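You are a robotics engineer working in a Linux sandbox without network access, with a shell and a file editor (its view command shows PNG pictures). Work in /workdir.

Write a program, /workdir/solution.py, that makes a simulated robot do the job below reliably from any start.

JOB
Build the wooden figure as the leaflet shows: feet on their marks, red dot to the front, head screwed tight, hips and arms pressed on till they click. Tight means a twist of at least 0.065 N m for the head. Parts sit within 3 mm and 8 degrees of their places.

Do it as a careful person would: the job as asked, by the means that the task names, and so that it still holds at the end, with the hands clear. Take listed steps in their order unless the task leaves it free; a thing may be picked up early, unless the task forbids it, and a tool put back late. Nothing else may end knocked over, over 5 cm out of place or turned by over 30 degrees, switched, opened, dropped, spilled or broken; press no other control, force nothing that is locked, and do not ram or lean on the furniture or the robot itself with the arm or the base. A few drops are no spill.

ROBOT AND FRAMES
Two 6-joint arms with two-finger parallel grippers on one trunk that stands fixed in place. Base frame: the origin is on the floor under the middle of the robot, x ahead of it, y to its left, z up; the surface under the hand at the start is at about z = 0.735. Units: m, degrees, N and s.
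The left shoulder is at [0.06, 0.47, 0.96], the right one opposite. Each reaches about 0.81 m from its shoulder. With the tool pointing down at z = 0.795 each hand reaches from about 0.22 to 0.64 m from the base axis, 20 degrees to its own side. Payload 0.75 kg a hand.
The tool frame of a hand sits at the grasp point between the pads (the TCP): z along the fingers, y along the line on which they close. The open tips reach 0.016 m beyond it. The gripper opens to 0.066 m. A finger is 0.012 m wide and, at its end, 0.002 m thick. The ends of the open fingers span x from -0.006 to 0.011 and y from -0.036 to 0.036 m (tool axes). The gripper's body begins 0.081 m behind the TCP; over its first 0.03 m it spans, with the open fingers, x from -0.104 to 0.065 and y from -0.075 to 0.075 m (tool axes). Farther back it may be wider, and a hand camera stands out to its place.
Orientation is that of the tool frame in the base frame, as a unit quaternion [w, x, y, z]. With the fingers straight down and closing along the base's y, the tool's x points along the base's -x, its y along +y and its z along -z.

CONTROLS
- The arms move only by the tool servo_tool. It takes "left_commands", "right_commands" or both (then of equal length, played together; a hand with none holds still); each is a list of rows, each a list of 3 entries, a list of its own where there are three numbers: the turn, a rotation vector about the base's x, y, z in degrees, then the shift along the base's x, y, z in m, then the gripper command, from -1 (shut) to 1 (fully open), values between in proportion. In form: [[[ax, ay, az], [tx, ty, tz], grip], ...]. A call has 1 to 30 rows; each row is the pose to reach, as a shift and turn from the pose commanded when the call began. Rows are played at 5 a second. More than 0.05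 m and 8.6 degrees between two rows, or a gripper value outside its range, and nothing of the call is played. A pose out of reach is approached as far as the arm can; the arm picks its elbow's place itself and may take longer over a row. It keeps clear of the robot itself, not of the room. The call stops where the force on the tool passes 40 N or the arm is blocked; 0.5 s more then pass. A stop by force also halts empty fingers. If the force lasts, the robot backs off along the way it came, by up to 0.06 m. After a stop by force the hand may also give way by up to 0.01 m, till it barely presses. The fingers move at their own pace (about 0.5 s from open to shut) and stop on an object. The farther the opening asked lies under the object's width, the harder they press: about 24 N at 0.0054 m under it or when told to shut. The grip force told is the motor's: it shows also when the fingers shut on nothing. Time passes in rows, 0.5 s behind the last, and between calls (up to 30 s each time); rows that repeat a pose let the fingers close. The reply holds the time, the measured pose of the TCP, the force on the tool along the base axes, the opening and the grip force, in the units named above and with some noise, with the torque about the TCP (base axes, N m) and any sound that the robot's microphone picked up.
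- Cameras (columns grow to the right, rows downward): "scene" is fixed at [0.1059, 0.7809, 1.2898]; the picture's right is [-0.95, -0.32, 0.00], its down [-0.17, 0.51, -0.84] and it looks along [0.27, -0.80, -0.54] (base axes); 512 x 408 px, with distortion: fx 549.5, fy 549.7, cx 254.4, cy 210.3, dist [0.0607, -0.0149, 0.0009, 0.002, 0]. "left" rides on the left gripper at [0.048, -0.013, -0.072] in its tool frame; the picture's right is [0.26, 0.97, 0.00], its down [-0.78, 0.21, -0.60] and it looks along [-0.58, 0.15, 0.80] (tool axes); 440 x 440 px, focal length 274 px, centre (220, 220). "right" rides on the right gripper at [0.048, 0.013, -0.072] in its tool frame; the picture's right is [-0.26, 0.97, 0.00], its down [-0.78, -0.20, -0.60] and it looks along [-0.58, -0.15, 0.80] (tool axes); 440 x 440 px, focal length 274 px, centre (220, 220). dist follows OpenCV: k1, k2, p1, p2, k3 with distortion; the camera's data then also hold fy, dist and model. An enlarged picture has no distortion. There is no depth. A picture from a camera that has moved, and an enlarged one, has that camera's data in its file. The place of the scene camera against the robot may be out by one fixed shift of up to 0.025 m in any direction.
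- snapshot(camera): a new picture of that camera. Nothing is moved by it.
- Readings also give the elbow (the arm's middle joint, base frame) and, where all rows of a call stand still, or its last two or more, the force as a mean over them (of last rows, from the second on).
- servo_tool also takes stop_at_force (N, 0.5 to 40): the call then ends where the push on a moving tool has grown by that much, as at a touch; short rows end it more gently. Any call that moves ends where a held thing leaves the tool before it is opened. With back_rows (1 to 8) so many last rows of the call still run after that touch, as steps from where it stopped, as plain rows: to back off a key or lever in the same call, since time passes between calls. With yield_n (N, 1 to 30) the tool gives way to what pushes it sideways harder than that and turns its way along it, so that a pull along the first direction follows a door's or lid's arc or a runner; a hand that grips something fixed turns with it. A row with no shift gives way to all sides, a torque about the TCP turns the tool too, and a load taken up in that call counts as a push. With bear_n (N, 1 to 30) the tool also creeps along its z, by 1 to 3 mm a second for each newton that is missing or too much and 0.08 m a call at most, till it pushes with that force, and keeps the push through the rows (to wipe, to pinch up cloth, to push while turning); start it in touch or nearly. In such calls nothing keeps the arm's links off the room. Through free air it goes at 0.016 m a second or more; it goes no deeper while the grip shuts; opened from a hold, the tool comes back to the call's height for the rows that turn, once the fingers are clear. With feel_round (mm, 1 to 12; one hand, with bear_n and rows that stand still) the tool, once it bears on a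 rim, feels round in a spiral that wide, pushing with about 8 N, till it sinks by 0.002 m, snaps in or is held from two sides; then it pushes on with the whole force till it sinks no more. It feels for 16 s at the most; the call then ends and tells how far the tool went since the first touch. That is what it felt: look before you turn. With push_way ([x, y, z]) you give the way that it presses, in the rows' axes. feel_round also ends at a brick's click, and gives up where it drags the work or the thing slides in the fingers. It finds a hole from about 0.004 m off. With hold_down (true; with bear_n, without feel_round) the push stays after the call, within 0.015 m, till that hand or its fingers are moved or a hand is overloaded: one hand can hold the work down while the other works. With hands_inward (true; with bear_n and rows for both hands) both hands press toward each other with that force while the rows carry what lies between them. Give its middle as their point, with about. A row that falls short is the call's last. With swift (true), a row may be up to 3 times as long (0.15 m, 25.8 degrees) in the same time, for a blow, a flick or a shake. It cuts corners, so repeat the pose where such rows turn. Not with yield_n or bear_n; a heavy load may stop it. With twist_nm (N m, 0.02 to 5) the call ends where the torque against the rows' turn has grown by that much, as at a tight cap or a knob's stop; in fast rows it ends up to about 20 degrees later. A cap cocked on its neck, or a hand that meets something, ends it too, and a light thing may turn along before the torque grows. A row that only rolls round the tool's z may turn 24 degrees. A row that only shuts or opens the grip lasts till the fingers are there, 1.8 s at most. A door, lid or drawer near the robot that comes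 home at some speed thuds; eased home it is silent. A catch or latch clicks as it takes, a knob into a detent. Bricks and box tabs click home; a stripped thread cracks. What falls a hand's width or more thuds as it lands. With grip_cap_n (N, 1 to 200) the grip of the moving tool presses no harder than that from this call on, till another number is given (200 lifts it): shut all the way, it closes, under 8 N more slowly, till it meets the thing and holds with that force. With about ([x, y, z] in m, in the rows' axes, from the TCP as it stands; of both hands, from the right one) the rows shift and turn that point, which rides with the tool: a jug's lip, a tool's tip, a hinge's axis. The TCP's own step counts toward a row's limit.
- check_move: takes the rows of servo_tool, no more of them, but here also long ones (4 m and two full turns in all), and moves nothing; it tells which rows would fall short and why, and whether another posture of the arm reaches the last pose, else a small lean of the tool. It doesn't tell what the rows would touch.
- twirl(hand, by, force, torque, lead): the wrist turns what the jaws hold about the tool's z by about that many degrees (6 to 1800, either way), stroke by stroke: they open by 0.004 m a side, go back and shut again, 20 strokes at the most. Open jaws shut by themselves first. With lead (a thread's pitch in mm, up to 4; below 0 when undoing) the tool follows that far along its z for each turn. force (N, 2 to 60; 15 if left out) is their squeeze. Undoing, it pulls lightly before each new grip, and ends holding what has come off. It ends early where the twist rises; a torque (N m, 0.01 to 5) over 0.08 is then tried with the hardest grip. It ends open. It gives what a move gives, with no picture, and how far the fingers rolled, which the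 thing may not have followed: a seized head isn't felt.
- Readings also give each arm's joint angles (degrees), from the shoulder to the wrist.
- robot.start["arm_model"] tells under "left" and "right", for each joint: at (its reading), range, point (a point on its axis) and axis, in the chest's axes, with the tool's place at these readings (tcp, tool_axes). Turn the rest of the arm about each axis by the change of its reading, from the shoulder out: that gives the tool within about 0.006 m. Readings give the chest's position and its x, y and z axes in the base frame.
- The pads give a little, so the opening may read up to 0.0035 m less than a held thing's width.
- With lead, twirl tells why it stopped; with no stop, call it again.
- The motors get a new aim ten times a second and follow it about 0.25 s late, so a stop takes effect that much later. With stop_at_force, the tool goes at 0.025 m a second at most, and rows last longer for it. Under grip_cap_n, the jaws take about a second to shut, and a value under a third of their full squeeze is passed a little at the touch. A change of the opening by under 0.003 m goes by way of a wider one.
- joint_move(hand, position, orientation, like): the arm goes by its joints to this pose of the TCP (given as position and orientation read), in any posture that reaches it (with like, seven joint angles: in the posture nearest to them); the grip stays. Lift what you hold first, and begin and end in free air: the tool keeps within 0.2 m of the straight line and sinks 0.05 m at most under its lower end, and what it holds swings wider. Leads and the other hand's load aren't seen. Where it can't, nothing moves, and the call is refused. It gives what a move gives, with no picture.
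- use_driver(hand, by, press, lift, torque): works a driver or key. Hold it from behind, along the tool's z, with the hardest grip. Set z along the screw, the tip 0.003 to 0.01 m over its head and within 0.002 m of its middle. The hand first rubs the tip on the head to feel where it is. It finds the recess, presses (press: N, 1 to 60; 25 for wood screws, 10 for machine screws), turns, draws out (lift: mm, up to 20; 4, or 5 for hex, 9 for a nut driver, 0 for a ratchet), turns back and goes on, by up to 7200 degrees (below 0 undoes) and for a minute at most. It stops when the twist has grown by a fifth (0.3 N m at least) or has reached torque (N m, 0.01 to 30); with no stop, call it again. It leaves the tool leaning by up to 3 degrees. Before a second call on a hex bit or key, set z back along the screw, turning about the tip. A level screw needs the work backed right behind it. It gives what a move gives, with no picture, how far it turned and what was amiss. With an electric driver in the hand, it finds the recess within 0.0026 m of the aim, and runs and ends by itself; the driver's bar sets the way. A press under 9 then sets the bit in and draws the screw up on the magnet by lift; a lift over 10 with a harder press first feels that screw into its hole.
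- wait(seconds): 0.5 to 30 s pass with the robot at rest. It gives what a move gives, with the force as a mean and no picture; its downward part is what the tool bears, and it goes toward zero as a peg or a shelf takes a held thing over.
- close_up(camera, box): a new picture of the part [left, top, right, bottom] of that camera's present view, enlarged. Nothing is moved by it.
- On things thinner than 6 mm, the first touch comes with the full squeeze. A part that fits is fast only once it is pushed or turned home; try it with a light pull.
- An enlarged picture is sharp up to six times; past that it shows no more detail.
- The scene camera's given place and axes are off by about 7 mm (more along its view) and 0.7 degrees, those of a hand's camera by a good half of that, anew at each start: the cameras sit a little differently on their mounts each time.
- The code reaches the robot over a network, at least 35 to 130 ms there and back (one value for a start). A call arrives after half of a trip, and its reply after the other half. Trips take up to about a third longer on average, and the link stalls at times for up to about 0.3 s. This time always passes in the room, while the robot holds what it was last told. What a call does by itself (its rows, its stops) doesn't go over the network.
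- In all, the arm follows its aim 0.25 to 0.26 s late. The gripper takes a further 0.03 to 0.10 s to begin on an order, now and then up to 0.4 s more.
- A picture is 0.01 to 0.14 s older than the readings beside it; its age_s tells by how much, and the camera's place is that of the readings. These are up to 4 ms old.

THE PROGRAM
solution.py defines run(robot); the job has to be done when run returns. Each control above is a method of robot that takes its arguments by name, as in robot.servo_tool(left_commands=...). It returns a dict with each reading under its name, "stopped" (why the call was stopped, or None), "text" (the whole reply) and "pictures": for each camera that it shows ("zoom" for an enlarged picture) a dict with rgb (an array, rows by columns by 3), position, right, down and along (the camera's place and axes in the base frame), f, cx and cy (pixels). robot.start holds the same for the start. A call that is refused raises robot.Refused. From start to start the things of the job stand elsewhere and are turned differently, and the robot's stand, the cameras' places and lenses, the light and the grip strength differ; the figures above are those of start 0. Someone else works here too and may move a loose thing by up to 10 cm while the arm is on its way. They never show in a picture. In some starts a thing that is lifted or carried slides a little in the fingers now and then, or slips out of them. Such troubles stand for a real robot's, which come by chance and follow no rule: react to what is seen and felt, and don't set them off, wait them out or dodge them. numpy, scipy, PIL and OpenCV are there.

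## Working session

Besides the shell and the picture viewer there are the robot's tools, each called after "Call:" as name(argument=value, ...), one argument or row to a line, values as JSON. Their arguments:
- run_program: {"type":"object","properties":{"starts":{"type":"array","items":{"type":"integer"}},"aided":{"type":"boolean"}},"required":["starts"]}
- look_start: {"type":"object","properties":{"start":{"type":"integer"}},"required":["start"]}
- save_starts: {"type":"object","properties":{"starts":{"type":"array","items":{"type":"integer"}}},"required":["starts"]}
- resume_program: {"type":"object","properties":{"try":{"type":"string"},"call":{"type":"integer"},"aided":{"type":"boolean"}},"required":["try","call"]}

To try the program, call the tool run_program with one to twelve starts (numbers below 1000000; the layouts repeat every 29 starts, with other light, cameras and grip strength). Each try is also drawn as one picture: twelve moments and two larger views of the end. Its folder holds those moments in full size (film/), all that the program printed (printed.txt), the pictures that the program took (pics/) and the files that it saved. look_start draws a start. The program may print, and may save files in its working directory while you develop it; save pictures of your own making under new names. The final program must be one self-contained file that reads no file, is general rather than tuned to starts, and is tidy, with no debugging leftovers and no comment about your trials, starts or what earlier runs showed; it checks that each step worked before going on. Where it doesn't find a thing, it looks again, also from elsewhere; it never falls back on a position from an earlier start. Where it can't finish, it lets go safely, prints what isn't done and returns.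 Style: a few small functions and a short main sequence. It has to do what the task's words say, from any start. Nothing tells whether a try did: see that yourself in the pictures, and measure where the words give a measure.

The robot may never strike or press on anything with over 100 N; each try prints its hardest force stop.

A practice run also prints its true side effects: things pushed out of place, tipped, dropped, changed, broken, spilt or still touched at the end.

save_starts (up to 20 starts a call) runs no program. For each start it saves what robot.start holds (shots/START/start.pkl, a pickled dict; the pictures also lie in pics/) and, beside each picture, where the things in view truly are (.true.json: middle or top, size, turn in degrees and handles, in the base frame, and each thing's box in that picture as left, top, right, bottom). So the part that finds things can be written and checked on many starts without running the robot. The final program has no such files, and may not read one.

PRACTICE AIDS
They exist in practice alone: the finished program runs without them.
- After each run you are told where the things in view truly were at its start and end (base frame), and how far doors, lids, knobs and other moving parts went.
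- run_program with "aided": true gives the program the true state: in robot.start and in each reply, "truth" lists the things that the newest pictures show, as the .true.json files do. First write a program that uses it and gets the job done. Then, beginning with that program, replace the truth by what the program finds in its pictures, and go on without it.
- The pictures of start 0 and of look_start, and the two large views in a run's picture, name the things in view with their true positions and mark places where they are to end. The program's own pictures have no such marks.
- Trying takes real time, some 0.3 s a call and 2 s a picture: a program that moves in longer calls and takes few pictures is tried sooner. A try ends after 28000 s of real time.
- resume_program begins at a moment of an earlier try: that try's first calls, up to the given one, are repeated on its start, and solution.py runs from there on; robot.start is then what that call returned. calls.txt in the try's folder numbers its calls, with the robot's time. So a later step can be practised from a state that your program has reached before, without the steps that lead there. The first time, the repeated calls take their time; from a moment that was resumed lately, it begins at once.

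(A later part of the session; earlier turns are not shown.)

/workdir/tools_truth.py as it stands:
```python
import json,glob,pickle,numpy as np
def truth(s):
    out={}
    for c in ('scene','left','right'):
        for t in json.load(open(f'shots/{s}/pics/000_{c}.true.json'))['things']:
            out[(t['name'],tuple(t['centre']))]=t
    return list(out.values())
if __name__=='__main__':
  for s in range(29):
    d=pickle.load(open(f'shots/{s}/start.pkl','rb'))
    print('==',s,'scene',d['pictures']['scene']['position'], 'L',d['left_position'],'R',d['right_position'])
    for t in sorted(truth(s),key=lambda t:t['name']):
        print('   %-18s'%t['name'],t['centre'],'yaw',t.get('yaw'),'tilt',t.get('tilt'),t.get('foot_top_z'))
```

```bash
cd /workdir; cat src/a_geometry.py src/d_hand.py dev/common.py
```

```text
"""Builds the wooden figure with two soft arms, guided by the two hand cameras."""
import itertools
import re
from collections import namedtuple
from contextlib import suppress
from functools import cache, cached_property, partial

import cv2
import numpy as np
from scipy import ndimage
from scipy.optimize import least_squares
from scipy.spatial import ConvexHull, cKDTree
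from scipy.spatial.transform import Rotation

cv2.setNumThreads(1)
RANDOM = np.random.default_rng(0)
inv, norm, rad, deg = np.linalg.inv, np.linalg.norm, np.radians, np.degrees

# ---------------------------------------------------------------- geometry

TABLE, BOARD, DISC = 0.735, 0.747, 0.7555
STAND = (0.177, 0.826)
UP = np.array([0.0, 0.0, 1.0])
SIDE = {"left": -1, "right": 1}
JOINT_LOW, JOINT_HIGH = rad([-175, -104, 2, -175, -105, -175]), rad([175, 70, 170, 175, 126, 175])
UPPER_ARM, FOREARM, WRIST = np.array([0.0595, 0.0, 0.3]), 0.3, 0.1997


def spin(axis, angle):
    """4 x 4 turns about a coordinate axis, for one angle or an array of them."""
    i, j = (axis + 1) % 3, (axis + 2) % 3
    T = np.zeros(np.shape(angle) + (4, 4))
    T[..., axis, axis] = T[..., 3, 3] = 1
    T[..., i, i] = T[..., j, j] = np.cos(angle)
    T[..., j, i] = np.sin(angle)
    T[..., i, j] = -T[..., j, i]
    return T


def shift(x, y, z):
    T = np.eye(4)
    T[:3, 3] = x, y, z
    return T


def placed(T, origins):
    """The turns of the poses T at other origins."""
    T = np.array(np.broadcast_to(T, np.broadcast_shapes(T.shape[:-2], np.shape(origins)[:-1]) + (4, 4)))
    T[..., :3, 3] = origins
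    return T


def raised(T, height):
    return placed(T, T[..., :3, 3] + height * UP)


def twist(x):
    """The pose that a rotation vector and a shift stand for."""
    T = shift(*x[3:6])
    T[:3, :3] = cv2.Rodrigues(np.array(x[:3], float))[0]
    return T


def turn_of(T):
    return Rotation.from_matrix(T[..., :3, :3]).as_rotvec()


def nudge(T, x):
    """T turned about its own origin and shifted, both along the parent's axes."""
    moved = twist(x) @ T
    moved[:3, 3] = T[:3, 3] + x[3:6]
    return moved


def backed(T, distance):
    """Tool poses drawn back along the fingers."""
    return T @ shift(0, 0, -distance)


def gap(A, B):
    """The nudge that takes pose A to pose B."""
    return np.r_[turn_of(B @ inv(A)), B[:3, 3] - A[:3, 3]]


def apply(T, points):
    return points @ np.swapaxes(T[..., :3, :3], -1, -2) + (T[..., None, :3, 3] if T.ndim > 2 else T[:3, 3])


def unit(v):
    return v / np.maximum(norm(v, axis=-1, keepdims=True), 1e-12)


def heading(v):
    return np.arctan2(v[1], v[0])


def wrap(angle):
    return (angle + np.pi) % (2 * np.pi) - np.pi


def grid(*axes):
    return np.array(list(itertools.product(*axes)), float).T


def tool_turn(azimuth, lean, roll=0.0):
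    """Fingers pointing down, then leant towards the azimuth and rolled (degrees)."""
    return spin(2, rad(azimuth)) @ spin(1, rad(180 - lean)) @ spin(2, rad(roll))


def shoulder(side):
    return np.array([0.06, -0.47 * SIDE[side], 0.96])


def links(side, q):
    """Poses of the elbow, the wrist and the tool at the joint angles q (... x 6)."""
    elbow = shift(*shoulder(side)) @ spin(2, q[..., 0]) @ spin(1, q[..., 1]) @ shift(*UPPER_ARM)
    wrist = elbow @ spin(1, q[..., 2]) @ shift(0, 0, FOREARM) @ spin(2, q[..., 3])
    return elbow, wrist, wrist @ spin(1, q[..., 4]) @ spin(2, q[..., 5]) @ shift(0, 0, WRIST)


def joints(side, T, offsets=0.0):
    """Joint angles for tool poses, and by how much they clear the limits (below 0: out of reach)."""
    w = T[..., :3, 3] - WRIST * T[..., :3, 2] - shoulder(side)
    upper, kink = norm(UPPER_ARM), np.arctan2(UPPER_ARM[0], UPPER_ARM[2])
    c = ((w * w).sum(-1) - upper**2 - FOREARM**2) / (2 * upper * FOREARM)
    bend = np.arccos(np.clip(c, -1, 1))
    yaw = np.arctan2(w[..., 1], w[..., 0])
    pitch = np.arctan2(np.hypot(w[..., 0], w[..., 1]), w[..., 2]) - kink
    pitch = pitch - np.arctan2(FOREARM * np.sin(bend), upper + FOREARM * np.cos(bend))
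    M = spin(1, -pitch - bend - kink) @ spin(2, -yaw) @ T
    q = np.stack([yaw, pitch, bend + kink, np.arctan2(M[..., 1, 2], M[..., 0, 2]),
                  np.arccos(np.clip(M[..., 2, 2], -1, 1)), np.arctan2(M[..., 2, 1], -M[..., 2, 0])], -1) - offsets
    room = np.minimum(q - JOINT_LOW, JOINT_HIGH - q).min(-1)
    return q, np.minimum(np.minimum(room, q[..., 4] - rad(10)), (0.985 - c) * 3)


def camera_mount(side):
    s = SIDE[side]
    u, _, v = np.linalg.svd([[-0.2558 * s, -0.7763, -0.5762], [0.9667, -0.2054 * s, -0.1525 * s], [0, -0.596, 0.803]])
    T = shift(0.0482, 0.0128 * s, -0.0726)
    T[:3, :3] = u @ v
    return T


# ---------------------------------------------------------------- the robot

FULL_OPENING = 0.066
BACKLASH = rad([0.15, 0.65, 0.3, 0.05, 0.05, 0.05])
PLAIN_FINGERS = [untraced(finger) for finger in FINGERS]


class Trouble(Exception):
    """A step has not worked, but another attempt may."""


class Rig:
    """The robot with its two hands, its newest readings and the number of clicks it has heard."""

    def __init__(self, robot):
        self.robot, self.readings, self.clicks = robot, dict(robot.start), 0
        self.hands = [Hand(self, side) for side in SIDE]

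    def call(self, control, **arguments):
        try:
            reply = getattr(self.robot, control)(**arguments)
        except self.robot.Refused as refusal:
            raise Trouble(f"{control} was refused: {refusal}")
        self.readings.update(reply)
        self.clicks += bool(re.search("heard:.*(snap|click)", reply["text"]))
        return reply


class Hand:
    """One arm. Poses are true ones: the readings corrected by the calibration."""

    def __init__(self, rig, side):
        self.rig, self.side = rig, side
        self.offsets, self.stand, self.mount = np.zeros(6), np.eye(4), camera_mount(side)
        self.cast, self.lag, self.grip = np.array([0.1, 0.0]), np.zeros(6), 1.0
        self.held, self.hold, self.command = None, None, self.reading

    def read(self, name):
        return self.rig.readings[f"{self.side}_{name}"]

    @property
    def other(self):
        return self.rig.hands[self is self.rig.hands[0]]

    @property
    def opening(self):
        return self.read("grip_width")

    @property
    def reading(self):
        T = shift(*self.read("position"))
        T[:3, :3] = Rotation.from_quat(np.roll(self.read("orientation"), -1)).as_matrix()
        return T

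    @property
    def q(self):
        return joints(self.side, self.reading)[0]

    @property
    def tool(self):
        return self.tool_at(self.q)

    def tool_at(self, q):
        return self.stand @ links(self.side, q + self.offsets)[2]

    def solve(self, T):
        return joints(self.side, inv(self.stand) @ T, self.offsets)

    def rows(self, aims):
        """Rows of servo_tool that lead from the present joint angles through the aims."""
        lead = wrap(joints(self.side, self.command)[0] - self.q)
        return [gap(self.command, T) for T in links(self.side, np.asarray(aims) + lead)[2]]

    def servo(self, rows, **options):
        commands = [[deg(row[:3]).tolist(), row[3:].tolist(), self.grip] for row in rows]
        reply = self.rig.call("servo_tool", **{self.side + "_commands": commands}, **options)
        self.command = self.reading if reply["stopped"] else nudge(self.command, rows[-1])
        return reply

    def take_command(self):
        """Commands the pose that is read, so that the commanded pose is known from here on."""
        self.command = self.reading
        self.rig.call("joint_move", hand=self.side, position=list(self.read("position")),
                      orientation=list(self.read("orientation")), like=list(self.read("joint angles")))

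    def roll(self, angle, step, **options):
        """Turns the last joint alone by the angle, so many degrees a row."""
        angles = np.linspace(0, angle, int(abs(angle) / rad(step)) + 2)[1:]
        return self.servo([np.r_[self.command[:3, 2] * a, 0, 0, 0] for a in np.r_[angles, angle, angle]], **options)

    def spaced(self, corners, step, angle):
        """Joint angles along straight joint moves through the corners, in steps of limited size."""
        path = []
        for a, b in itertools.pairwise(corners):
            T = links(self.side, np.linspace(a, b, 7))[2]
            far = norm(np.diff(T[:, :3, 3], axis=0), axis=1).max() * 6 / step
            wide = max(norm(turn_of(T[1:] @ inv(T[:-1])), axis=1).max() * 6, abs(b - a).max() / 1.5) / rad(angle)
            path += list(np.linspace(a, b, int(max(far, wide)) + 2)[1:])

    def play(self, path, touching=False, slow=False):
        """Follows joint angles, leading each joint by the play that its friction causes.

        Friction alone can trip the force limit of a stretched arm, so a path in free air goes on once more, slowly.
        """
        while len(path):
            start, lag, aims = self.q, self.lag, [self.q]
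            for q, step in zip(path[:24], np.diff(np.vstack([start, path[:24]]), axis=0)):
                lag = np.clip(lag + 5 * step, -BACKLASH, BACKLASH)
                aims.append(q + lag - self.lag)
            aims = self.spaced(aims, 0.046, 8)[:29]
            stopped = self.servo(self.rows(np.vstack([aims, aims[-1]])))["stopped"]
            self.lag = self.lag + aims[-1] - self.q
            if stopped or not touching:
                self.lag = np.clip(self.lag, -BACKLASH, BACKLASH)
            if stopped and (touching or slow or "force" not in stopped):
                raise Trouble(f"the {self.side} hand was stopped: {stopped}")
            if stopped:
                rest = path[norm(path[:24] - self.q, axis=1).argmin():]
                return self.play(self.spaced([self.q, *rest], 0.008, 2), slow=True)
            path = path[24:]

    def line(self, goal, step=0.012, touching=False):
        """Moves the tool straight to a pose."""
        start = self.tool
        way = gap(start, goal)
        count = int(max(norm(way[3:]) / step, norm(way[:3]) / (8 * step))) + 1
        path, room = self.solve(np.array([nudge(start, way * k / count) for k in range(1, count + 1)]))
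        if room.min() < -rad(4) or abs(np.diff(np.vstack([self.q, path]), axis=0)).max() > 1:
            raise Trouble(f"the {self.side} hand cannot reach that far")
        self.play(path, touching)

    def settle(self, goal, within=0.001, attempts=4):
        """Repeats small corrections till the tool rests near the pose; gives the distance that is left."""
        for attempt in range(attempts + 1):
            miss = gap(self.tool, goal)
            miss = np.hypot(norm(miss[3:]), 0.05 * norm(miss[:3]))
            if miss < within or attempt == attempts:
                return miss
            self.line(goal)

    def open_to(self, width, **options):
        self.grip = float(np.clip(2 * width / FULL_OPENING - 1, -1, 1))
        self.servo(np.zeros((4, 6)), **options)

    def gripper(self, T, fingers=PLAIN_FINGERS):
        """The (shape, pose) of the fingers of this hand with its tool at T."""
        return [(shape, T @ shift(0, s * self.opening / 2, 0)) for shape, s in zip(fingers, (1, -1))]

    def look(self, point=None, radius=0.0):
        """A picture of the whole view, or one enlarged to the ball of that radius about a point."""
        if point is None:
            reply = self.rig.call("snapshot", camera=self.side)
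        else:
            X = apply(inv(self.tool @ self.mount), point)
            half = float(np.clip(274 * radius / max(X[2], 0.01), 37, 220))
            u, v = np.clip(220 + 274 * X[:2] / max(X[2], 0.01), half, 440 - half).tolist()
            reply = self.rig.call("close_up", camera=self.side, box=[u - half, v - half, u + half, v + half])
        picture = next(iter(reply["pictures"].values()))
        camera = self.tool @ self.mount
        if point is None:
            self.cast = colour_cast(picture["rgb"])
        other = self.other.gripper(self.other.tool, FINGERS) + [(GRIPPER_BODY, self.other.tool)]
        return View(picture, camera, self.cast, self.gripper(inv(self.mount)), other)

    def aimed(self, point, turns, distance, dip=0.0):
        """Tool poses with the given turns whose camera sees the point so many degrees off the fingertips."""
        sight = np.stack([0 * dip, -np.sin(rad(dip)), np.cos(rad(dip))], -1) * np.asarray(distance)[..., None]
        return placed(turns, point - (turns[..., :3, :3] @ apply(self.mount, sight)[..., None])[..., 0])
# ======== DEV ========
import pickle,time,traceback,os,sys
np.set_printoptions(precision=2,suppress=True,linewidth=200)
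MM=np.array([57.2958]*3+[1000]*3)
class D: n=0;calls=0;rig=None;truth={};log=None;tag='';views=[];save_fits=True
def dbg(*a):
    if D.log is None: D.log=open('log.txt','a',buffering=1)
    print(f"[{D.calls} {D.rig.readings.get('time_s',0) if D.rig else 0:.0f}s cpu{time.process_time():.0f}]",*a,file=D.log)
_call=Rig.call
def call(self,control,**k):
    D.rig=self;r=_call(self,control,**k);D.calls+=1
    for t in r.get('truth') or []: D.truth[(t['name'],)+((tuple(np.round(t['centre'],2)),) if t['name'] in('thigh','shin with foot') else ())]=t
    extra=[l for l in r['text'].split('\n') if l and not l.startswith(('stops so far','time_s','left_','right_','chest ','left joints allow','right joints allow','truth')) ]
    if control in('snapshot','close_up'): extra=[l for l in extra if 'click' in l or 'sound' in l or 'thud' in l]
    if extra or r['stopped']: dbg('   ',control,{a:b for a,b in k.items() if 'commands' not in a},r['stopped'],' | '.join(extra)[:600])
    return r
Rig.call=call
def overlay(view,bodies):
    im=view.rgb.copy()
    for r in visible_edges(view,bodies,6):
        u=view.project(apply(bodies[int(r[0])][1],r[2:5]));cv2.circle(im,tuple(np.rint(u*8).astype(int)),7,[(0,255,0),(255,0,255),(255,0,0),(0,255,255),(255,0,0)][int(r[1])],-1,cv2.LINE_AA,3)
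    return im[::-1,::-1].copy()
def shot(name,ims):
    os.makedirs('dbg',exist_ok=True);D.n+=1
    cv2.imwrite(f'dbg/{D.calls:04d}_{D.n:03d}_{name}.jpg',np.hstack(ims)[...,::-1],[1,88])
def checkpoint(name,rig,world,**extra):
    st=dict(hands=[{k:v for k,v in h.__dict__.items() if k not in('rig','held','look')} for h in rig.hands],held=[world.loose.index(h.held) if h.held in world.loose else None for h in rig.hands],
            things=[{k:v for k,v in t.__dict__.items() if k!='shape'} for t in world.loose],ndone=len(world.done),world={k:v for k,v in world.__dict__.items() if k not in('done','loose','handled')},handled=world.loose.index(world.handled) if world.handled in world.loose else None,
            readings={k:v for k,v in rig.readings.items() if k not in('pictures','arm_model') and 'times' not in k},calls=D.calls,clicks=rig.clicks,extra=extra)
    pickle.dump(st,open(f'ck_{D.calls:04d}_{name}.pkl','wb'));dbg('CHECKPOINT',name,D.calls)
def restore(robot,path):
    st=pickle.load(open(path,'rb'));robot.start.update({**st['readings'],**robot.start});rig=Rig(robot);world=World();D.calls=st['calls'];D.rig=rig;rig.clicks=st['clicks']
    things=[]
    for d in st['things']: t=Thing(d['name'],d['pose']);t.__dict__.update(d);things.append(t)
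    world.__dict__.update(st['world'])
    world.done=STEPS[:st['ndone']];world.loose=things;world.handled=None if st.get('handled') is None else things[st['handled']]
    for h,d,k in zip(rig.hands,st['hands'],st['held']): h.__dict__.update(d);h.held=None if k is None else things[k]
    return rig,world,st['extra']
def tr(name):
    t=[t for t in D.rig.readings.get('truth') or [] if t['name']==name]
    return t and (t[0]['centre'],t[0].get('yaw'),t[0].get('tilt'))
NAMES={'shin with foot':'shin','thigh':'thigh','waist ball':'waist','chest piece':'chest','neck':'neck','hips with spine':'hips','head':'head','hanging arm':'hanging arm','waving arm':'waving arm'}
def truth_world(world,truth):
    world.loose=[];fixed=[]
    for t in truth:
        n=NAMES.get(t['name']);c=t['centre'];R=spin(2,rad(t.get('yaw',0)+180))
        if n and n.endswith('arm'):
            mid=(11.9,-43.6) if n[0]=='h' else (-34.9,20.4)
            world.loose.append(Thing(n,shift(c[0],c[1],.7425)@R@spin(0,np.pi/2)@shift(-mid[0]/1e3,0,-mid[1]/1e3)))
        elif n:
            h={'shin':56,'thigh':56,'waist':14,'chest':42,'neck':11,'hips':103,'head':34}[n]/2000
            world.loose.append(Thing(n,shift(*c)@R@spin(0,rad(t['tilt']))@shift(0,-.009*(n=='shin'),-h)))
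        elif 'board' in t['name']:
            s=t['size'];fixed.append(apply(shift(c[0],c[1],TABLE)@R,Lump(box((-s[0]*500,s[0]*500),(-s[1]*500,s[1]*500),(0,12))).skin))
        elif t['name']=='leaflet':
            u,v=np.mgrid[-.21:.21:.008,-1:1:.02];fixed.append(apply(shift(c[0],c[1],TABLE)@R,np.c_[u.ravel(),v.ravel()*.0965,(1-abs(v.ravel()))*.265]))
        elif 'shirt' in t['name']:
            u,v=np.mgrid[-.12:.12:.008,-.11:.11:.008];fixed.append(np.c_[c[0]+u.ravel(),c[1]+v.ravel(),0*u.ravel()+.8])
    world.fixed=np.vstack(fixed)
def fdebug(): pass
def wrap_log(owner,name,fmt):
    f=getattr(owner,name) if owner else globals()[name]
    def g(*a,**k):
        r=f(*a,**k);s=fmt(r,*a,**k)
        if s: dbg(name,s)
        return r
    if owner: setattr(owner,name,g)
    else: globals()[name]=g
def on_figure():
    T=D.rig.readings.get('truth') or [];b=[t for t in T if t['name']=='figure base']
    if b: D.base=b[0]
    if not hasattr(D,'base'): return ''
    B=shift(*D.base['centre'][:2],DISC)@spin(2,rad(D.base['yaw']+180));o=[]
    for t in T:
        p=apply(inv(B),np.array(t['centre']))*1e3
        if t['name'] in NAMES and norm(p[:2])<(90 if p[2]>60 else 40): o.append(f"{t['name'][:3]}({p[0]:.0f},{p[1]:.0f},{p[2]:.0f} y{(t.get('yaw',0)-D.base['yaw']+180)%360-180:.0f} t{t.get('tilt')})")
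    return f"base{D.base['centre'][:2]} y{D.base['yaw']} "+' '.join(o)
def mlog(r,s,*a,**k):
    w,h=s.world,s.hand;things=[(s.thing.shape,h.tool@h.hold)]+w.bodies(w.base,w.slack)
    shot(s.thing.name.split()[0],[overlay(v,v.bodies(things,nudge(v.camera,s.bias*(n>0)))) for n,v in enumerate(s.views)])
    return f'{np.round(r,2)} miss {s.miss()*MM} hips {w.slack[:3]*57.3} chest {w.slack[6:9]*57.3}'
wrap_log(Fitting,'measure',mlog)
_lm=Fitting.look_at_marks
def lam(s):
    b=s.world.base;V=[];L=Hand.look;Hand.look=lambda *a:V.append(L(*a)) or V[-1]
    try: _lm(s)
    finally: Hand.look=L
    shot('marks',[overlay(v,v.bodies([(SHAPES['base'][:2],s.world.base)]+s.world.background()[1:])) for v in V]);dbg('marks',f'{deg(heading(b[:,0]))-180:.1f} -> {deg(heading(s.world.base[:,0]))-180:.1f}',tr('figure base'))
Fitting.look_at_marks=lam
wrap_log(Fitting,'engage',lambda r,s:f'miss {s.miss()*MM}')
wrap_log(Fitting,'lower',lambda r,s,h:f'{h} miss {s.miss()*MM}')
wrap_log(Fitting,'check',lambda r,s:f'OK {s.step.name} miss {s.miss()*MM} TRUE {on_figure()}')
wrap_log(Hand,'roll',lambda r,h,a,s,**k:k and f'{deg(a):.0f} q6 {deg(h.q[5]):.0f} z {h.tool[2,3]:.4f} M {h.read("moment")}')
wrap_log(None,'set_down',lambda r,w,h,g:f'at {g[:3,3]} miss')
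wrap_log(None,'pick',lambda r,w,p:f'{p.thing.name} width {p.hand.opening*1e3:.1f}/{p.width*1e3:.1f} hold err {gap(inv(p.grasp),p.hand.hold)*MM}')
wrap_log(None,'best_of',lambda p,w,P:(f'{p.thing.name} {p.hand.side} score {p.score:.2f} at {p.thing.middle} lean {lean_of(p.thing.pose@p.grasp):.0f}->{lean_of(p.goal@p.grasp):.0f} goal {p.goal[:3,3]}' if p else f'none of {len(P)}'))
def flog(r,w,h,e=None):
    return w.base is not None and (f'{h.side} '+(f'{gap(w.base,r[0])*MM}' if r else 'NOT FOUND'))
wrap_log(None,'find_base',flog)
_refind=refind
def refind(world,hand,thing,reaches):
    p=thing.pose.copy();look=hand.look;V=[];hand.look=lambda *a:V.append(look(*a)) or V[-1]
    try: r=_refind(world,hand,thing,reaches)
    finally: del hand.look
    shot('find',[overlay(V[0],V[0].bodies([(thing.shape,thing.pose)]+world.background([thing])))]);dbg('refind',thing.name,round(r,2),gap(p,thing.pose)*MM);return r
def pack(V): return [(None,{k:x for k,x in v.__dict__.items() if k in('rgb','f','centre','size','camera','cast')},[T for _,T in v.fingers]+[inv(v.camera)@T for _,T in v.other_hand]) for v in V]
_map=map_table
def map_table(world,views): D.wide=views;return _map(world,views)
_adopt=adopt_parts
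def adopt_parts(world,views,spots):
    before=[(t.name,t.pose) for t in world.loose];_adopt(world,views,spots);o=[]
    T=[t for t in D.truth.values() if t['name'] in NAMES]
    for g in world.loose:
        t=min(T,key=lambda t:norm(t['centre'][:2]-g.middle[:2])) if T else None;tl=deg(np.arccos(np.clip(g.pose[2,2],-1,1)))
        if t and (NAMES[t['name']]!=g.name or norm(t['centre'][:2]-g.middle[:2])>.02 or abs(tl-t['tilt'])>3): o.append(f"{g.name} {tl:.0f} vs {t['name']} {t['tilt']}")
    dbg('adopt spots',len(spots),'missing',missing_parts(world),'odd',o)
    if not before or o or missing_parts(world): pickle.dump((pack(D.wide+views),list(D.truth.values()),world.base,len(world.done)),open(f'survey_{D.calls:04d}.pkl','wb'))
_init=Trouble.__init__
def tinit(self,*a):
    _init(self,*a);dbg('TROUBLE',*a,[f.name for f in traceback.extract_stack()[:-1] if f.filename.endswith('solution.py') and f.name not in('g','run','<genexpr>')][-5:],'TRUE',on_figure())
Trouble.__init__=tinit
def staged(name,label):
    f=globals()[name]
    def g(world,hands,*a):
        checkpoint(label(world),hands[0].rig,world);return f(world,hands,*a)
    globals()[name]=g
staged('carry_out',lambda w:f'step{len(w.done)}');staged('shift_base',lambda w:'shift');staged('survey',lambda w:'survey');staged('clear_hands',lambda w:'clear')
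_build=build
def build(world,hands):
    stage,D.stage=getattr(D,'stage',None),None
    try:
        if stage is None: return _build(world,hands)
        if stage=='clear': return _build(world,hands)
        if stage=='survey': survey(world,hands)
        if stage in('survey','shift') and not world.done: shift_base(world,hands)
        for step in STEPS[len(world.done):]: carry_out(world,hands,step)
    except Trouble: raise
    except Exception: dbg('EXC',traceback.format_exc());raise
_run=run
def run(robot):
    global Rig,World
    if robot.start['time_s']>1:
        import glob
        for path in sorted(glob.glob('/workdir/runs/*/ck_*_*.pkl'),reverse=True):
            r=pickle.load(open(path,'rb'))['readings']
            if abs(r['time_s']-robot.start['time_s'])<3 and norm(np.r_[r['left_position'],r['right_position']]-np.r_[robot.start['left_position'],robot.start['right_position']])<0.002: break
        else: print('no checkpoint');return
        rig,world,_=restore(robot,path);D.stage=path.split('_')[-1][:-4];dbg('RESUME',path);Rig,World=(lambda r:rig),(lambda:world)
    _run(robot);dbg('END',on_figure())
```

```bash
cd /workdir; cat src/c_vision.py src/g_survey.py
```

```text
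# ---------------------------------------------------------------- fitting shapes to pictures

TABLE_TINT = np.array([-0.52, 0.005])


def tints(rgb):
    """Warmth and greenness of colours, both independent of the brightness."""
    r, g, b = np.moveaxis(np.log(rgb + 6.0), -1, 0)
    return np.stack([r - b, g - (r + b) / 2], -1)


def soft(x):
    return np.clip(0.5 + x, 0, 1)


def colour_classes(rgb, cast):
    """How much each colour looks like each material, from 0 to 1."""
    warmth, green = np.moveaxis(tints(rgb) - cast, -1, 0)
    light = rgb.max(-1)
    glare, burnt = np.clip((light - 130) / 90, 0, 1), np.clip((light - 240) / 12, 0, 1)
    warm = soft((warmth - 0.2 + 0.2 * glare + 0.15 * burnt) / 0.15) * soft((light - 18) / 12)
    red, cloth = soft((-0.1 - green) / 0.05), soft((green - 0.1 * warmth - 0.15 - 0.03 * burnt) / 0.04)
    yellow = soft((green - 0.022 - 0.025 * abs(warmth) - 0.03 * burnt) / 0.025)
    brown = np.maximum(warm, soft((warmth + 0.08) / 0.1) * soft((light - 70) / 30)) * (1 - yellow) * (1 - red) * (1 - burnt)
    blue = soft((-0.36 - warmth) / 0.12) * soft((light - 24) / 15)
    return {"warm": np.maximum(warm * (1 - burnt * (1 - yellow)), brown), "wood": warm * yellow * (1 - cloth), "brown": brown,
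            "red": warm * red, "cloth": warm * cloth, "paper": (1 - warm * yellow) * (1 - brown) * (1 - blue) * soft((light - 130) / 40),
            "shade": soft((warmth + 0.17) / 0.2) * soft((green - 0.02) / 0.05),
            "blue": blue, "black": soft((70 - light) / 40)}


def colour_cast(rgb):
    """How far the table's blue, the bluest thing in a wide picture, is off in it."""
    tint = tints(cv2.GaussianBlur(rgb.astype(np.float32), (0, 0), 1.5))[rgb.max(-1) > 0.5 * np.percentile(rgb, 90)]
    return np.median(tint[tint[:, 0] < np.percentile(tint[:, 0], 6) + 0.12], 0) - TABLE_TINT


class View:
    """A picture with its lens, its camera's pose and colour cast, and the grippers as they stood."""

    def __init__(self, picture, camera, cast, fingers, other_hand):
        self.rgb = np.ascontiguousarray(picture["rgb"])
        self.f, self.centre = picture["f"], np.array([picture["cx"], picture["cy"]]) - 0.5
        self.size = np.array(self.rgb.shape[1::-1])
        self.camera, self.cast, self.fingers, self.other_hand = camera, cast, fingers, other_hand

    def pixels(self, points):
        return self.project(apply(inv(self.camera), points))

    def bodies(self, things, camera=None):
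        """The (shape, pose) of the things and then of the grippers, in the camera's frame."""
        seen = inv(self.camera if camera is None else camera)
        return [(shape, seen @ T) for shape, T in things + self.other_hand] + self.fingers

    def project(self, X):
        return X[..., :2] / np.maximum(X[..., 2:], 0.004) * self.f + self.centre

    def ray(self, uv):
        return unit(np.append((uv - self.centre) / self.f, np.ones(np.shape(uv)[:-1] + (1,)), -1))

    def shows(self, uv, border=2):
        return ((uv > border) & (uv < self.size - 1 - border)).all(-1)

    @cached_property
    def masked(self):
        """The pixels that the grippers or the robot's stand cover."""
        rays = self.ray(np.dstack(np.meshgrid(*map(np.arange, self.size)))) @ self.camera[:3, :3].T
        mask = np.uint8(behind_stand(self.camera[:3, 3], rays))
        for shape, T in self.bodies([]):
            for X in (apply(T, lump.points) for lump in shape):
                if X[:, 2].max() > 0.01 and (X[:, 2].min() > 0 or norm(X, axis=1).min() < 0.08):
                    paint(mask, self.project(X))
        return cv2.dilate(mask, np.ones((5, 5), np.uint8)) > 0

    def classes(self, *names):
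        """Layers that tell how much each pixel looks like each of these materials."""
        look = colour_classes(cv2.GaussianBlur(self.rgb.astype(np.float32), (0, 0), 0.7), self.cast.astype(np.float32))
        return np.stack([look[name] * ~self.masked for name in names], -1)

    @cached_property
    def layers(self):
        return (100 * self.classes("wood", "blue", "brown", "paper", "cloth")).astype(np.uint8)

    @cached_property
    def woodenness(self):
        """From 100 where a pixel shows wood, or shade close to it, to -100 where it shows something else."""
        layers = self.classes("wood", "blue", "brown", "paper", "cloth")
        near = cv2.dilate(layers[..., 0], np.ones((int(0.07 * self.f) | 1,) * 2, np.uint8)) * ~self.masked
        shade = near * np.maximum(1 - layers.sum(2), 0)
        return np.clip(layers @ [100, -100, -100, -70, -70] + 70 * shade, -100, 100).astype(np.int8)

    def sees(self, point):
        uv = self.pixels(point)
        return self.shows(uv, 0.03 * self.f) and not self.masked[int(uv[1]), int(uv[0])]


def behind_stand(eye, rays):
    """Which rays from an eye meet the top of the robot's stand."""
    return (rays[..., 2] < 0) & (rays[..., 0] * (eye[..., 2] - STAND[1]) < -rays[..., 2] * (STAND[0] - eye[..., 0]))


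def sample(image, uv, border=cv2.BORDER_CONSTANT):
    return cv2.remap(image, uv.astype(np.float32), None, cv2.INTER_LINEAR, borderMode=border)


def paint(image, uv, value=1):
    """Fills the convex hull of the points."""
    cv2.fillConvexPoly(image, cv2.convexHull(np.rint(np.clip(uv, -9000, 9000) * 8).astype(np.int32)), value, shift=3)


def outline(view, lump, T, spacing):
    """Points of a lump that lie on its outline in the picture, with the outward normals there."""
    uv = view.project(apply(T, lump.points))
    first = cv2.convexHull(uv.astype(np.float32), returnPoints=False)[:, 0]
    second = np.roll(first, -1)
    side = uv[second] - uv[first]
    length = norm(side, axis=1) + 1e-9
    run = np.cumsum(length)
    at = np.arange(spacing / 2, run[-1], max(spacing, run[-1] / 400))
    k = np.searchsorted(run, at)
    back = ((run[k] - at) / length[k])[:, None]
    return lump.points[first[k]] * back + lump.points[second[k]] * (1 - back), unit(side[k, ::-1] * [1, -1])


def hidden(X, lump, T):
    """Which points (camera frame) lie behind a lump at the pose T."""
    normals = lump.planes[:, :3] @ T[:3, :3].T
    start, rate = lump.planes[:, 3] - normals @ T[:3, 3] - 0.0004, X @ normals.T
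    t = -start / np.where(abs(rate) < 1e-9, 1e-9, rate)
    enter, leave = np.where(rate < 0, t, 0).max(1), np.where(rate > 0, t, 9).min(1)
    return (enter < leave) & (enter < 1)


def visible_edges(view, bodies, spacing):
    """Rows of (body, material, point, normal) for the outlines that nothing hides or blends with."""
    cover = {kind: np.zeros(view.size[::-1], np.uint8) for kind in MATERIALS}
    lumps = []
    for index, (shape, T) in enumerate(bodies):
        for lump in shape:
            X = apply(T, lump.points)
            uv = view.project(X)
            if X[:, 2].max() > 0.01 and (uv.max(0) > 0).all() and (uv.min(0) < view.size).all():
                paint(cover[lump.kind], uv)
                lumps.append((index, lump, T))
    rows = [np.zeros((0, 7))]
    for index, lump, T in lumps:
        if lump.traced:
            points, normals = outline(view, lump, T, spacing)
            X = apply(T, points)
            uv = view.project(X)
            keep = view.shows(uv, 4)
            keep &= ~behind_stand(view.camera[:3, 3], X @ view.camera[:3, :3].T) | (lump.kind == "black")
            x, y = np.clip(np.rint(uv + 3 * normals), 0, view.size - 1).astype(int).T
            for kind in MATERIALS[lump.kind]:
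                keep &= cover[kind][y, x] == 0
            for _, other, To in lumps:
                if other.kind == "black" != lump.kind and keep.any():
                    keep[keep] = ~hidden(X[keep], other, To)
            label = np.tile([index, list(MATERIALS).index(lump.kind)], (keep.sum(), 1))
            rows.append(np.c_[label, points[keep], normals[keep]])
    return np.vstack(rows)


def find_edges(view, uv, normals, kinds, reach):
    """Offsets along the normals to the edges that best suit the materials, and how clear these are."""
    step = max(0.5, reach / 14)
    s = np.arange(-17, 18) * step + 0.0
    s = np.r_[s[0] - np.arange(5, 0, -1) * step, s, s[-1] + np.arange(1, 6) * step]
    rgb = sample(view.rgb, uv[:, None] + s[:, None] * normals[:, None], cv2.BORDER_REPLICATE).astype(np.float32)
    rgb = cv2.GaussianBlur(rgb, (7, 1), max(0.6 / step, 0.6), sigmaY=1e-3)
    root = np.sqrt(rgb + 4)
    slope = np.gradient(root, axis=1) / min(step, 1.0)
    contrast, rise = norm(slope, axis=2), slope.sum(2) / 1.7
    hue = norm(np.gradient(tints(rgb + 8) * [7, 22], axis=1), axis=2) / min(step, 1.0) + 0.35 * contrast
    wide = max(1, round(2 / step))
    look = colour_classes(rgb, view.cast)
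    inner, outer = (lambda a: np.roll(a, wide, 1)), (lambda a: np.roll(a, -wide, 1))
    wooden = np.maximum(inner(0.2 * look["warm"] + 0.8 * look["wood"]), inner(look["shade"]) * outer(look["blue"]))
    pale = root.min(2)
    score = np.choose(kinds[:, None], [
        hue * wooden * (1 - 0.8 * outer(look["wood"])),
        hue * inner(look["warm"]) * (1 - outer(look["warm"])),
        (0.4 * contrast + 0.25 * hue) * (1 - 0.8 * inner(np.maximum(look["blue"], look["wood"]))),
        np.maximum(rise, 0) * inner(look["black"]),
        0.5 * (pale - np.maximum(np.roll(pale, 2 * wide, 1), np.roll(pale, -2 * wide, 1))),
    ])
    k = (score * np.exp(-0.5 * (s / reach) ** 2) * (abs(s) <= 1.22 * reach)).argmax(1)
    sharp = np.choose(kinds[:, None], [contrast + 0.3 * hue] * 3 + [contrast, pale])
    n, k = np.arange(len(k)), np.clip(k, 3, len(s) - 4)
    clear = score[n, k]
    for _ in range(2):
        k = k + np.argmax([sharp[n, k - 1], sharp[n, k], sharp[n, k + 1]], 0) - 1
    a, b, c = sharp[n, k - 1], sharp[n, k], sharp[n, k + 1]
    return s[k] + step * np.clip(0.5 * (a - c) / np.minimum(a - 2 * b + c, -1e-6), -1, 1), soft((clear - 0.3) / 0.3)


Fit = namedtuple("Fit", "x information support")


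def fit(views, scene, sigma, reaches, start=None):
    """Finds the parameters x under which the outlines of scene(x) lie on the edges in the pictures.

    scene(x) lists, for each view, its (shape, pose in the camera's frame); sigma is the spread of
    each parameter about 0, and reaches are the search ranges (m) of the successive rounds.
    support[view][body] counts the outline points that found their edge, and all that are in sight.
    """
    sigma = np.asarray(sigma, float)
    x = np.zeros(len(sigma)) if start is None else np.array(start, float)
    for reach in reaches:
        now, moved = scene(x), [scene(x + step) for step in np.eye(len(x)) * 1e-6]
        rates, misses, trusts, scales, owners = [], [], [], [], []
        for v, view in enumerate(views):
            rows = visible_edges(view, now[v], 7)
            if not len(rows):
                continue
            body, kinds, normals = rows[:, 0].astype(int), rows[:, 1].astype(int), rows[:, 5:]
            points = np.c_[rows[:, 2:5], np.ones(len(rows))]
            poses = np.array([T for _, T in now[v]])
            X = np.einsum("nij,nj->ni", poses[body], points)[:, :3]
            pixel = np.median(X[:, 2]) / view.f
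            pixels = np.clip(reach / pixel, 2.5, 70)
            miss, trust = find_edges(view, view.project(X), normals, kinds, pixels)
            pull = np.c_[normals, -(normals * X[:, :2]).sum(1) / X[:, 2]] * view.f / X[:, 2:]
            change = (np.array([[T for _, T in m[v]] for m in moved]) - poses)[:, :, :3].reshape(len(x), -1, 12) * 1e6
            noise = 1.0 + 0.0003 / pixel
            rates.append(np.einsum("knp,np->nk", change[:, body], (pull[:, :, None] * points[:, None]).reshape(-1, 12))
                         / noise)
            misses.append(miss / noise)
            trusts.append(trust * np.where(kinds == 2, 0.5, 1))
            scales.append(np.full(len(miss), max(pixels / 4, 0.4 + 0.0001 / pixel) / noise))
            owners.append(np.c_[np.full(len(miss), v), body])
        support = [np.zeros((len(bodies), 2)) for bodies in now]
        if not rates:
            return Fit(x, np.diag(sigma**-2), support)
        J, miss, trust, scale = (np.concatenate(a) for a in (rates, misses, trusts, scales))
        step = np.zeros(len(x))
        for widen in (3, 2, 1.4, 1, 1):
            weight = trust / (1 + ((miss - J @ step) / (scale * widen)) ** 2) ** 2
            information = (J.T * weight) @ J + np.diag(sigma**-2)
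            step = np.linalg.solve(information, J.T @ (weight * miss) - x / sigma**2)
        x = x + step
    for (v, body), good in zip(np.vstack(owners), (abs(miss - J @ step) < 0.65) & (trust > 0.2)):
        support[v][body] += good, 1
    return Fit(x, information, support)


# ---------------------------------------------------------------- surveying the table

CELL = 0.003
MAP = plane((0.15, -0.45), (0.9, 0.7), CELL, TABLE)


def covering_views(world, hands, points, count):
    """(hand, pose, points shown from a new side) for views that show the points from as many sides as may be."""
    options, sights = [], []
    for hand in hands:
        azimuth, lean, roll, distance = RANDOM.uniform((-40, -30, -50, 0.22), (130, 30, 50, 0.34), (1500, 4)).T
        poses = hand.aimed(RANDOM.choice(points, 1500), tool_turn(azimuth * SIDE[hand.side], lean, roll), distance, 14.0)
        q, reach = hand.solve(poses)
        poses, q = poses[reach > rad(10)], q[reach > rad(10)]
        poses = poses[world.room().clearance(hand, q, FULL_OPENING) > 0.025]
        eyes, X = (poses @ hand.mount)[:, None, :3, 3] - points, apply(inv(poses @ hand.mount), points)
        u, v = X[..., 0] / X[..., 2], X[..., 1] / X[..., 2]
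        shown = (X[..., 2] > 0) & (abs(u) < np.clip(0.36 - 0.25 * v, 0, 0.7) + 0.4 * (v < -0.2)) & (abs(v) < 0.68)
        worth = shown * ~behind_stand(eyes + points, -eyes) * np.minimum(0.35 / norm(X, axis=2), 1) ** 2
        options += [(hand, pose) for pose in poses]
        sights.append(np.dstack([unit(eyes), worth]).astype(np.float32))
    sights, chosen = np.concatenate(sights), []
    novelty, seen = np.ones(sights.shape[:2]), np.zeros(len(points))
    while len(chosen) < min(count, len(options)) and seen.min() < 4.5:
        k = (sights[..., 3] * novelty / (1 + seen) ** 2).sum(1).argmax()
        new = (sights[k, :, 3] * novelty[k] > 0.3) & (seen < 4.5)
        novelty[:, new] = np.minimum(novelty, norm(sights[..., :3] - sights[k, :, :3], axis=2) / 0.7)[:, new]
        seen += sights[k, :, 3] * new
        chosen.append((*options[k], points[new]))
    return sorted(chosen, key=lambda option: (option[0].side, option[0].solve(option[1])[0][5]))


def visit(world, posts):
    """Takes the hands to their posts one after the other, and yields each hand and its points there."""
    for hand, pose, points in posts:
        travel_home(world, hand.other)
        if hand.opening < FULL_OPENING - 0.003:
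            hand.open_to(FULL_OPENING)
        travel(world, hand, pose, 0.02)
        yield hand, points


def votes(views, places):
    """In how many views each place looks like wood, table, board, paper and cloth."""
    return np.moveaxis(sum(sample(view.layers, view.pixels(places)) / np.float32(100) for view in views), -1, 0)


def rectangle(half, x, y):
    """A pattern in the map's cells that fills the ranges x and y."""
    u, v = np.mgrid[-half:half + 1, -half:half + 1] * CELL
    return soft(np.minimum(u - x[0], x[1] - u) / CELL) * soft(np.minimum(v - y[0], y[1] - v) / CELL)


def under(points):
    """The cells of the map under the convex hull of the points."""
    mask = np.zeros(MAP.shape[:2], np.uint8)
    paint(mask, (points - MAP[0, 0])[:, 1::-1] / CELL)
    return mask > 0


def map_table(world, views):
    """Finds the leaflet, the boards and the cloth, and with them the height of the ground on which parts can be."""
    wood, blue, brown, paper, cloth = votes(views, MAP)
    pattern = rectangle(80, (-0.015, 0.03), (-0.225, 0.225)) - 2 * rectangle(80, (0, 0.03), (-0.21, 0.21))
    leaflet = best_match((blue - paper) / (blue + paper + brown + 1), MAP, pattern, range(-90, 91))[1]
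    covered = under(apply(leaflet, LEAFLET.points)) | ndimage.binary_closing(cloth > 0.7 + 4 * (blue + brown) + wood, iterations=5)
    table = ndimage.binary_opening(blue > 1 + paper, iterations=6)
    disc, ground = under(apply(world.base, SHAPES["base"][3].points)), np.full(table.shape, TABLE)
    points, places = [thinned(apply(leaflet, LEAFLET.skin), 0.005)], MAP + (BOARD - TABLE) * UP
    _, blue, brown, paper, _ = votes(views, places)
    for shape in BOARDS:
        a, b, _ = shape[0].points.max(0)
        pattern = 2 * rectangle(45, (-a, a), (-b, b)) - rectangle(45, (-a - 0.02, a + 0.02), (-b - 0.02, b + 0.02))
        pose = best_match((brown - blue) / (brown + blue + paper + 1) * (ground == TABLE) * ~disc, places, pattern,
                          deg(heading(leaflet[:, 0])) + np.arange(-135, -45, 2))[1]
        ground[under(apply(pose, shape[0].points))] = BOARD
        points.append(apply(pose, skin_of(shape)))
    for places in (MAP[::2, ::2] + height * UP for height in np.arange(0.004, 0.085, 0.007)):
        _, blue, brown, paper, cloth = votes(views, places)
        points.append(places[cloth > 0.7 + 4 * (blue + brown + paper)])
    free = ndimage.binary_erosion(under(MAP[table | disc | (ground > TABLE)]) & ~covered, iterations=2)
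    world.fixed, world.ground = np.vstack(points), np.where(free, ground, np.nan)


def wooden_spots(world, views):
    """The places on the ground at which something wooden rests that is not yet known."""
    ground = np.where(under(apply(world.base, SHAPES["base"][3].points)), DISC, np.nan_to_num(world.ground))
    places, found = np.dstack([MAP[..., :2], ground]), np.zeros(ground.shape, bool)
    known = cKDTree(np.vstack([thing.skin for thing in world.figure[1:] + world.loose] + [[0, 0, 0]]))
    for height in (0.006, 0.022, 0.036):
        wood, blue, brown, paper, cloth = votes(views, places + height * UP)
        wooden = (wood > 1.7 + 2 * blue + brown + 0.5 * (paper + cloth)) & np.isfinite(world.ground)
        wooden[wooden] = known.query(places[wooden] + height * UP)[0] > 0.008 + 0.4 * height
        found |= ndimage.binary_opening(wooden, np.ones((2, 2)))
    labels, count = ndimage.label(ndimage.binary_dilation(found, iterations=2), np.ones((3, 3)))
    spots = []
    for group in (found & (labels == k + 1) for k in range(count)):
        cores, count = ndimage.label(ndimage.binary_erosion(group, iterations=3))
        for cells in [group] + [cores == k + 1 for k in range(count if count > 1 else 0)]:
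            if all(norm(places[cells].mean(0) - spot) > 0.008 for spot in spots):
                spots.append(places[cells].mean(0))
    return np.reshape(spots, (-1, 3))
```

```bash
cd /workdir; cat tmp/ck.py tmp/lg.py tmp/t12.py tmp/ed.py; python3 -c "
from tools_truth import truth
for s in (0,1,5,6):
    for t in truth(s):
        if 'arm' in t['name']: print(s,t)
"
```

```text
exec(open('/workdir/tmp/lib.py').read())
class FakeR:
    Refused=Exception
    def __init__(s,start): s.start=start
def ck(run,call):
    path=glob.glob(f'/workdir/runs/{run}/ck_{call:04d}_*.pkl')[0] if isinstance(call,int) else sorted(glob.glob(f'/workdir/runs/{run}/ck_*_{call}.pkl'))[0]
    st=pickle.load(open(path,'rb'));rig=Rig(FakeR(st['readings']));w=World();w.__dict__.update(st['world']);w.done=STEPS[:st['ndone']]
    w.loose=[Thing(d['name'],d['pose']) for d in st['things']]
    for h,d,k in zip(rig.hands,st['hands'],st['held']): h.__dict__.update(d);h.held=None if k is None else w.loose[k]
    return rig,w,st['readings'].get('truth')
def part(w,name): return [t for t in w.loose if t.name==name][0]
import sys,re
d,a,b=sys.argv[1],int(sys.argv[2]),int(sys.argv[3]);pat=sys.argv[4] if len(sys.argv)>4 else '.';w=int(sys.argv[5]) if len(sys.argv)>5 else 200
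for l in open(f'/workdir/runs/{d}/log.txt'):
    m=re.match(r'\[(\d+) (\d+)s cpu\d+\] (.*)',l)
    if not m: continue
    if a<=int(m[1])<=b and re.search(pat,m[3]): print(m[1],re.sub(r'\s+',' ',m[3].replace("'build', ",'').replace('the commanded pose is now the measured one',''))[:w])
exec(open('/workdir/tmp/lib.py').read())
import time
_id=identify;SC={}
def identify(*a):
    r=_id(*a);SC[r[0]]=r[1];return r
for path in sys.argv[1:]:
    V,truth=load(path);w=World();P=pickle.load(open(path,'rb'));w.base=P[2];w.done=STEPS[:P[3]] if len(P)>3 else []
    wide=[v for v in V if v.f<280];close=[v for v in V if v.f>=280];t=time.time();o=[];n=[];SC.clear()
    parts=[t for t in truth if t['name'] in NAMES];C=np.array([t['centre'] for t in parts])[:,:2]
    for k in (11,60,60):
        if missing_parts(w): map_table(w,wide[:k]);S=wooden_spots(w,wide[:k]);adopt_parts(w,close,S);n.append((len(S),len(w.loose)))
    for g in w.loose:
        d=norm(C-g.middle[:2],axis=1);j=d.argmin();ok=d[j]<.025 and NAMES[parts[j]['name']]==g.name;tl=deg(np.arccos(np.clip(g.pose[2,2],-1,1)))
        if not ok or abs(tl-parts[j]['tilt'])>1.2 or parts[j]['tilt'] not in(0,89,90): o.append(f"{g.name[:3]}{'' if ok else '!!!!'} {tl:.0f}/{parts[j]['tilt']}")
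    low=sorted((round(float(SC[g]),2),g.name[:3]) for g in w.loose)[:2];rej=sorted(((round(float(s),2),g.name[:3]) for g,s in SC.items() if g not in w.loose),reverse=True)[:2]
    print(path[5:],'%.0fs'%(time.time()-t),n,', '.join(sorted(o)),'MISS',missing_parts(w),'low',low,'rej',rej,flush=True)
def sub(path,a,b,n=1):
    path='/workdir/'+path;s=open(path).read();assert s.count(a)>=1,(path,a);open(path,'w').write(s.replace(a,b) if n==0 else s.replace(a,b,n))
def between(path,a,b,new):
    path='/workdir/'+path;s=open(path).read();i=s.index(a);j=len(s) if b is None else s.index(b,i+1);open(path,'w').write(s[:i]+new+s[j:])
0 {'name': 'hanging arm', 'centre': [0.294, 0.271, 0.742], 'size': [0.041, 0.017, 0.104], 'yaw': -175.0, 'tilt': 90, 'foot_top_z': [0.731, 0.754]}
0 {'name': 'waving arm', 'centre': [0.247, -0.027, 0.742], 'size': [0.087, 0.017, 0.058], 'yaw': -138.0, 'tilt': 89, 'foot_top_z': [0.73, 0.754]}
1 {'name': 'hanging arm', 'centre': [0.325, 0.236, 0.742], 'size': [0.041, 0.017, 0.104], 'yaw': -158.0, 'tilt': 90, 'foot_top_z': [0.731, 0.754]}
1 {'name': 'waving arm', 'centre': [0.333, -0.082, 0.742], 'size': [0.087, 0.017, 0.058], 'yaw': -96.0, 'tilt': 89, 'foot_top_z': [0.73, 0.754], 'box': [248, 19, 325, 84]}
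5 {'name': 'hanging arm', 'centre': [0.27, 0.279, 0.742], 'size': [0.041, 0.017, 0.104], 'yaw': -164.0, 'tilt': 90, 'foot_top_z': [0.731, 0.754]}
5 {'name': 'waving arm', 'centre': [0.275, -0.066, 0.742], 'size': [0.087, 0.017, 0.058], 'yaw': -139.0, 'tilt': 89, 'foot_top_z': [0.73, 0.754], 'box': [188, 26, 268, 58]}
6 {'name': 'hanging arm', 'centre': [0.319, 0.24, 0.742], 'size': [0.041, 0.017, 0.104], 'yaw': 175.0, 'tilt': 90, 'foot_top_z': [0.731, 0.754]}
6 {'name': 'waving arm', 'centre': [0.323, -0.077, 0.742], 'size': [0.087, 0.017, 0.058], 'yaw': -140.0, 'tilt': 89, 'foot_top_z': [0.73, 0.754], 'box': [201, 21, 301, 61]}
```

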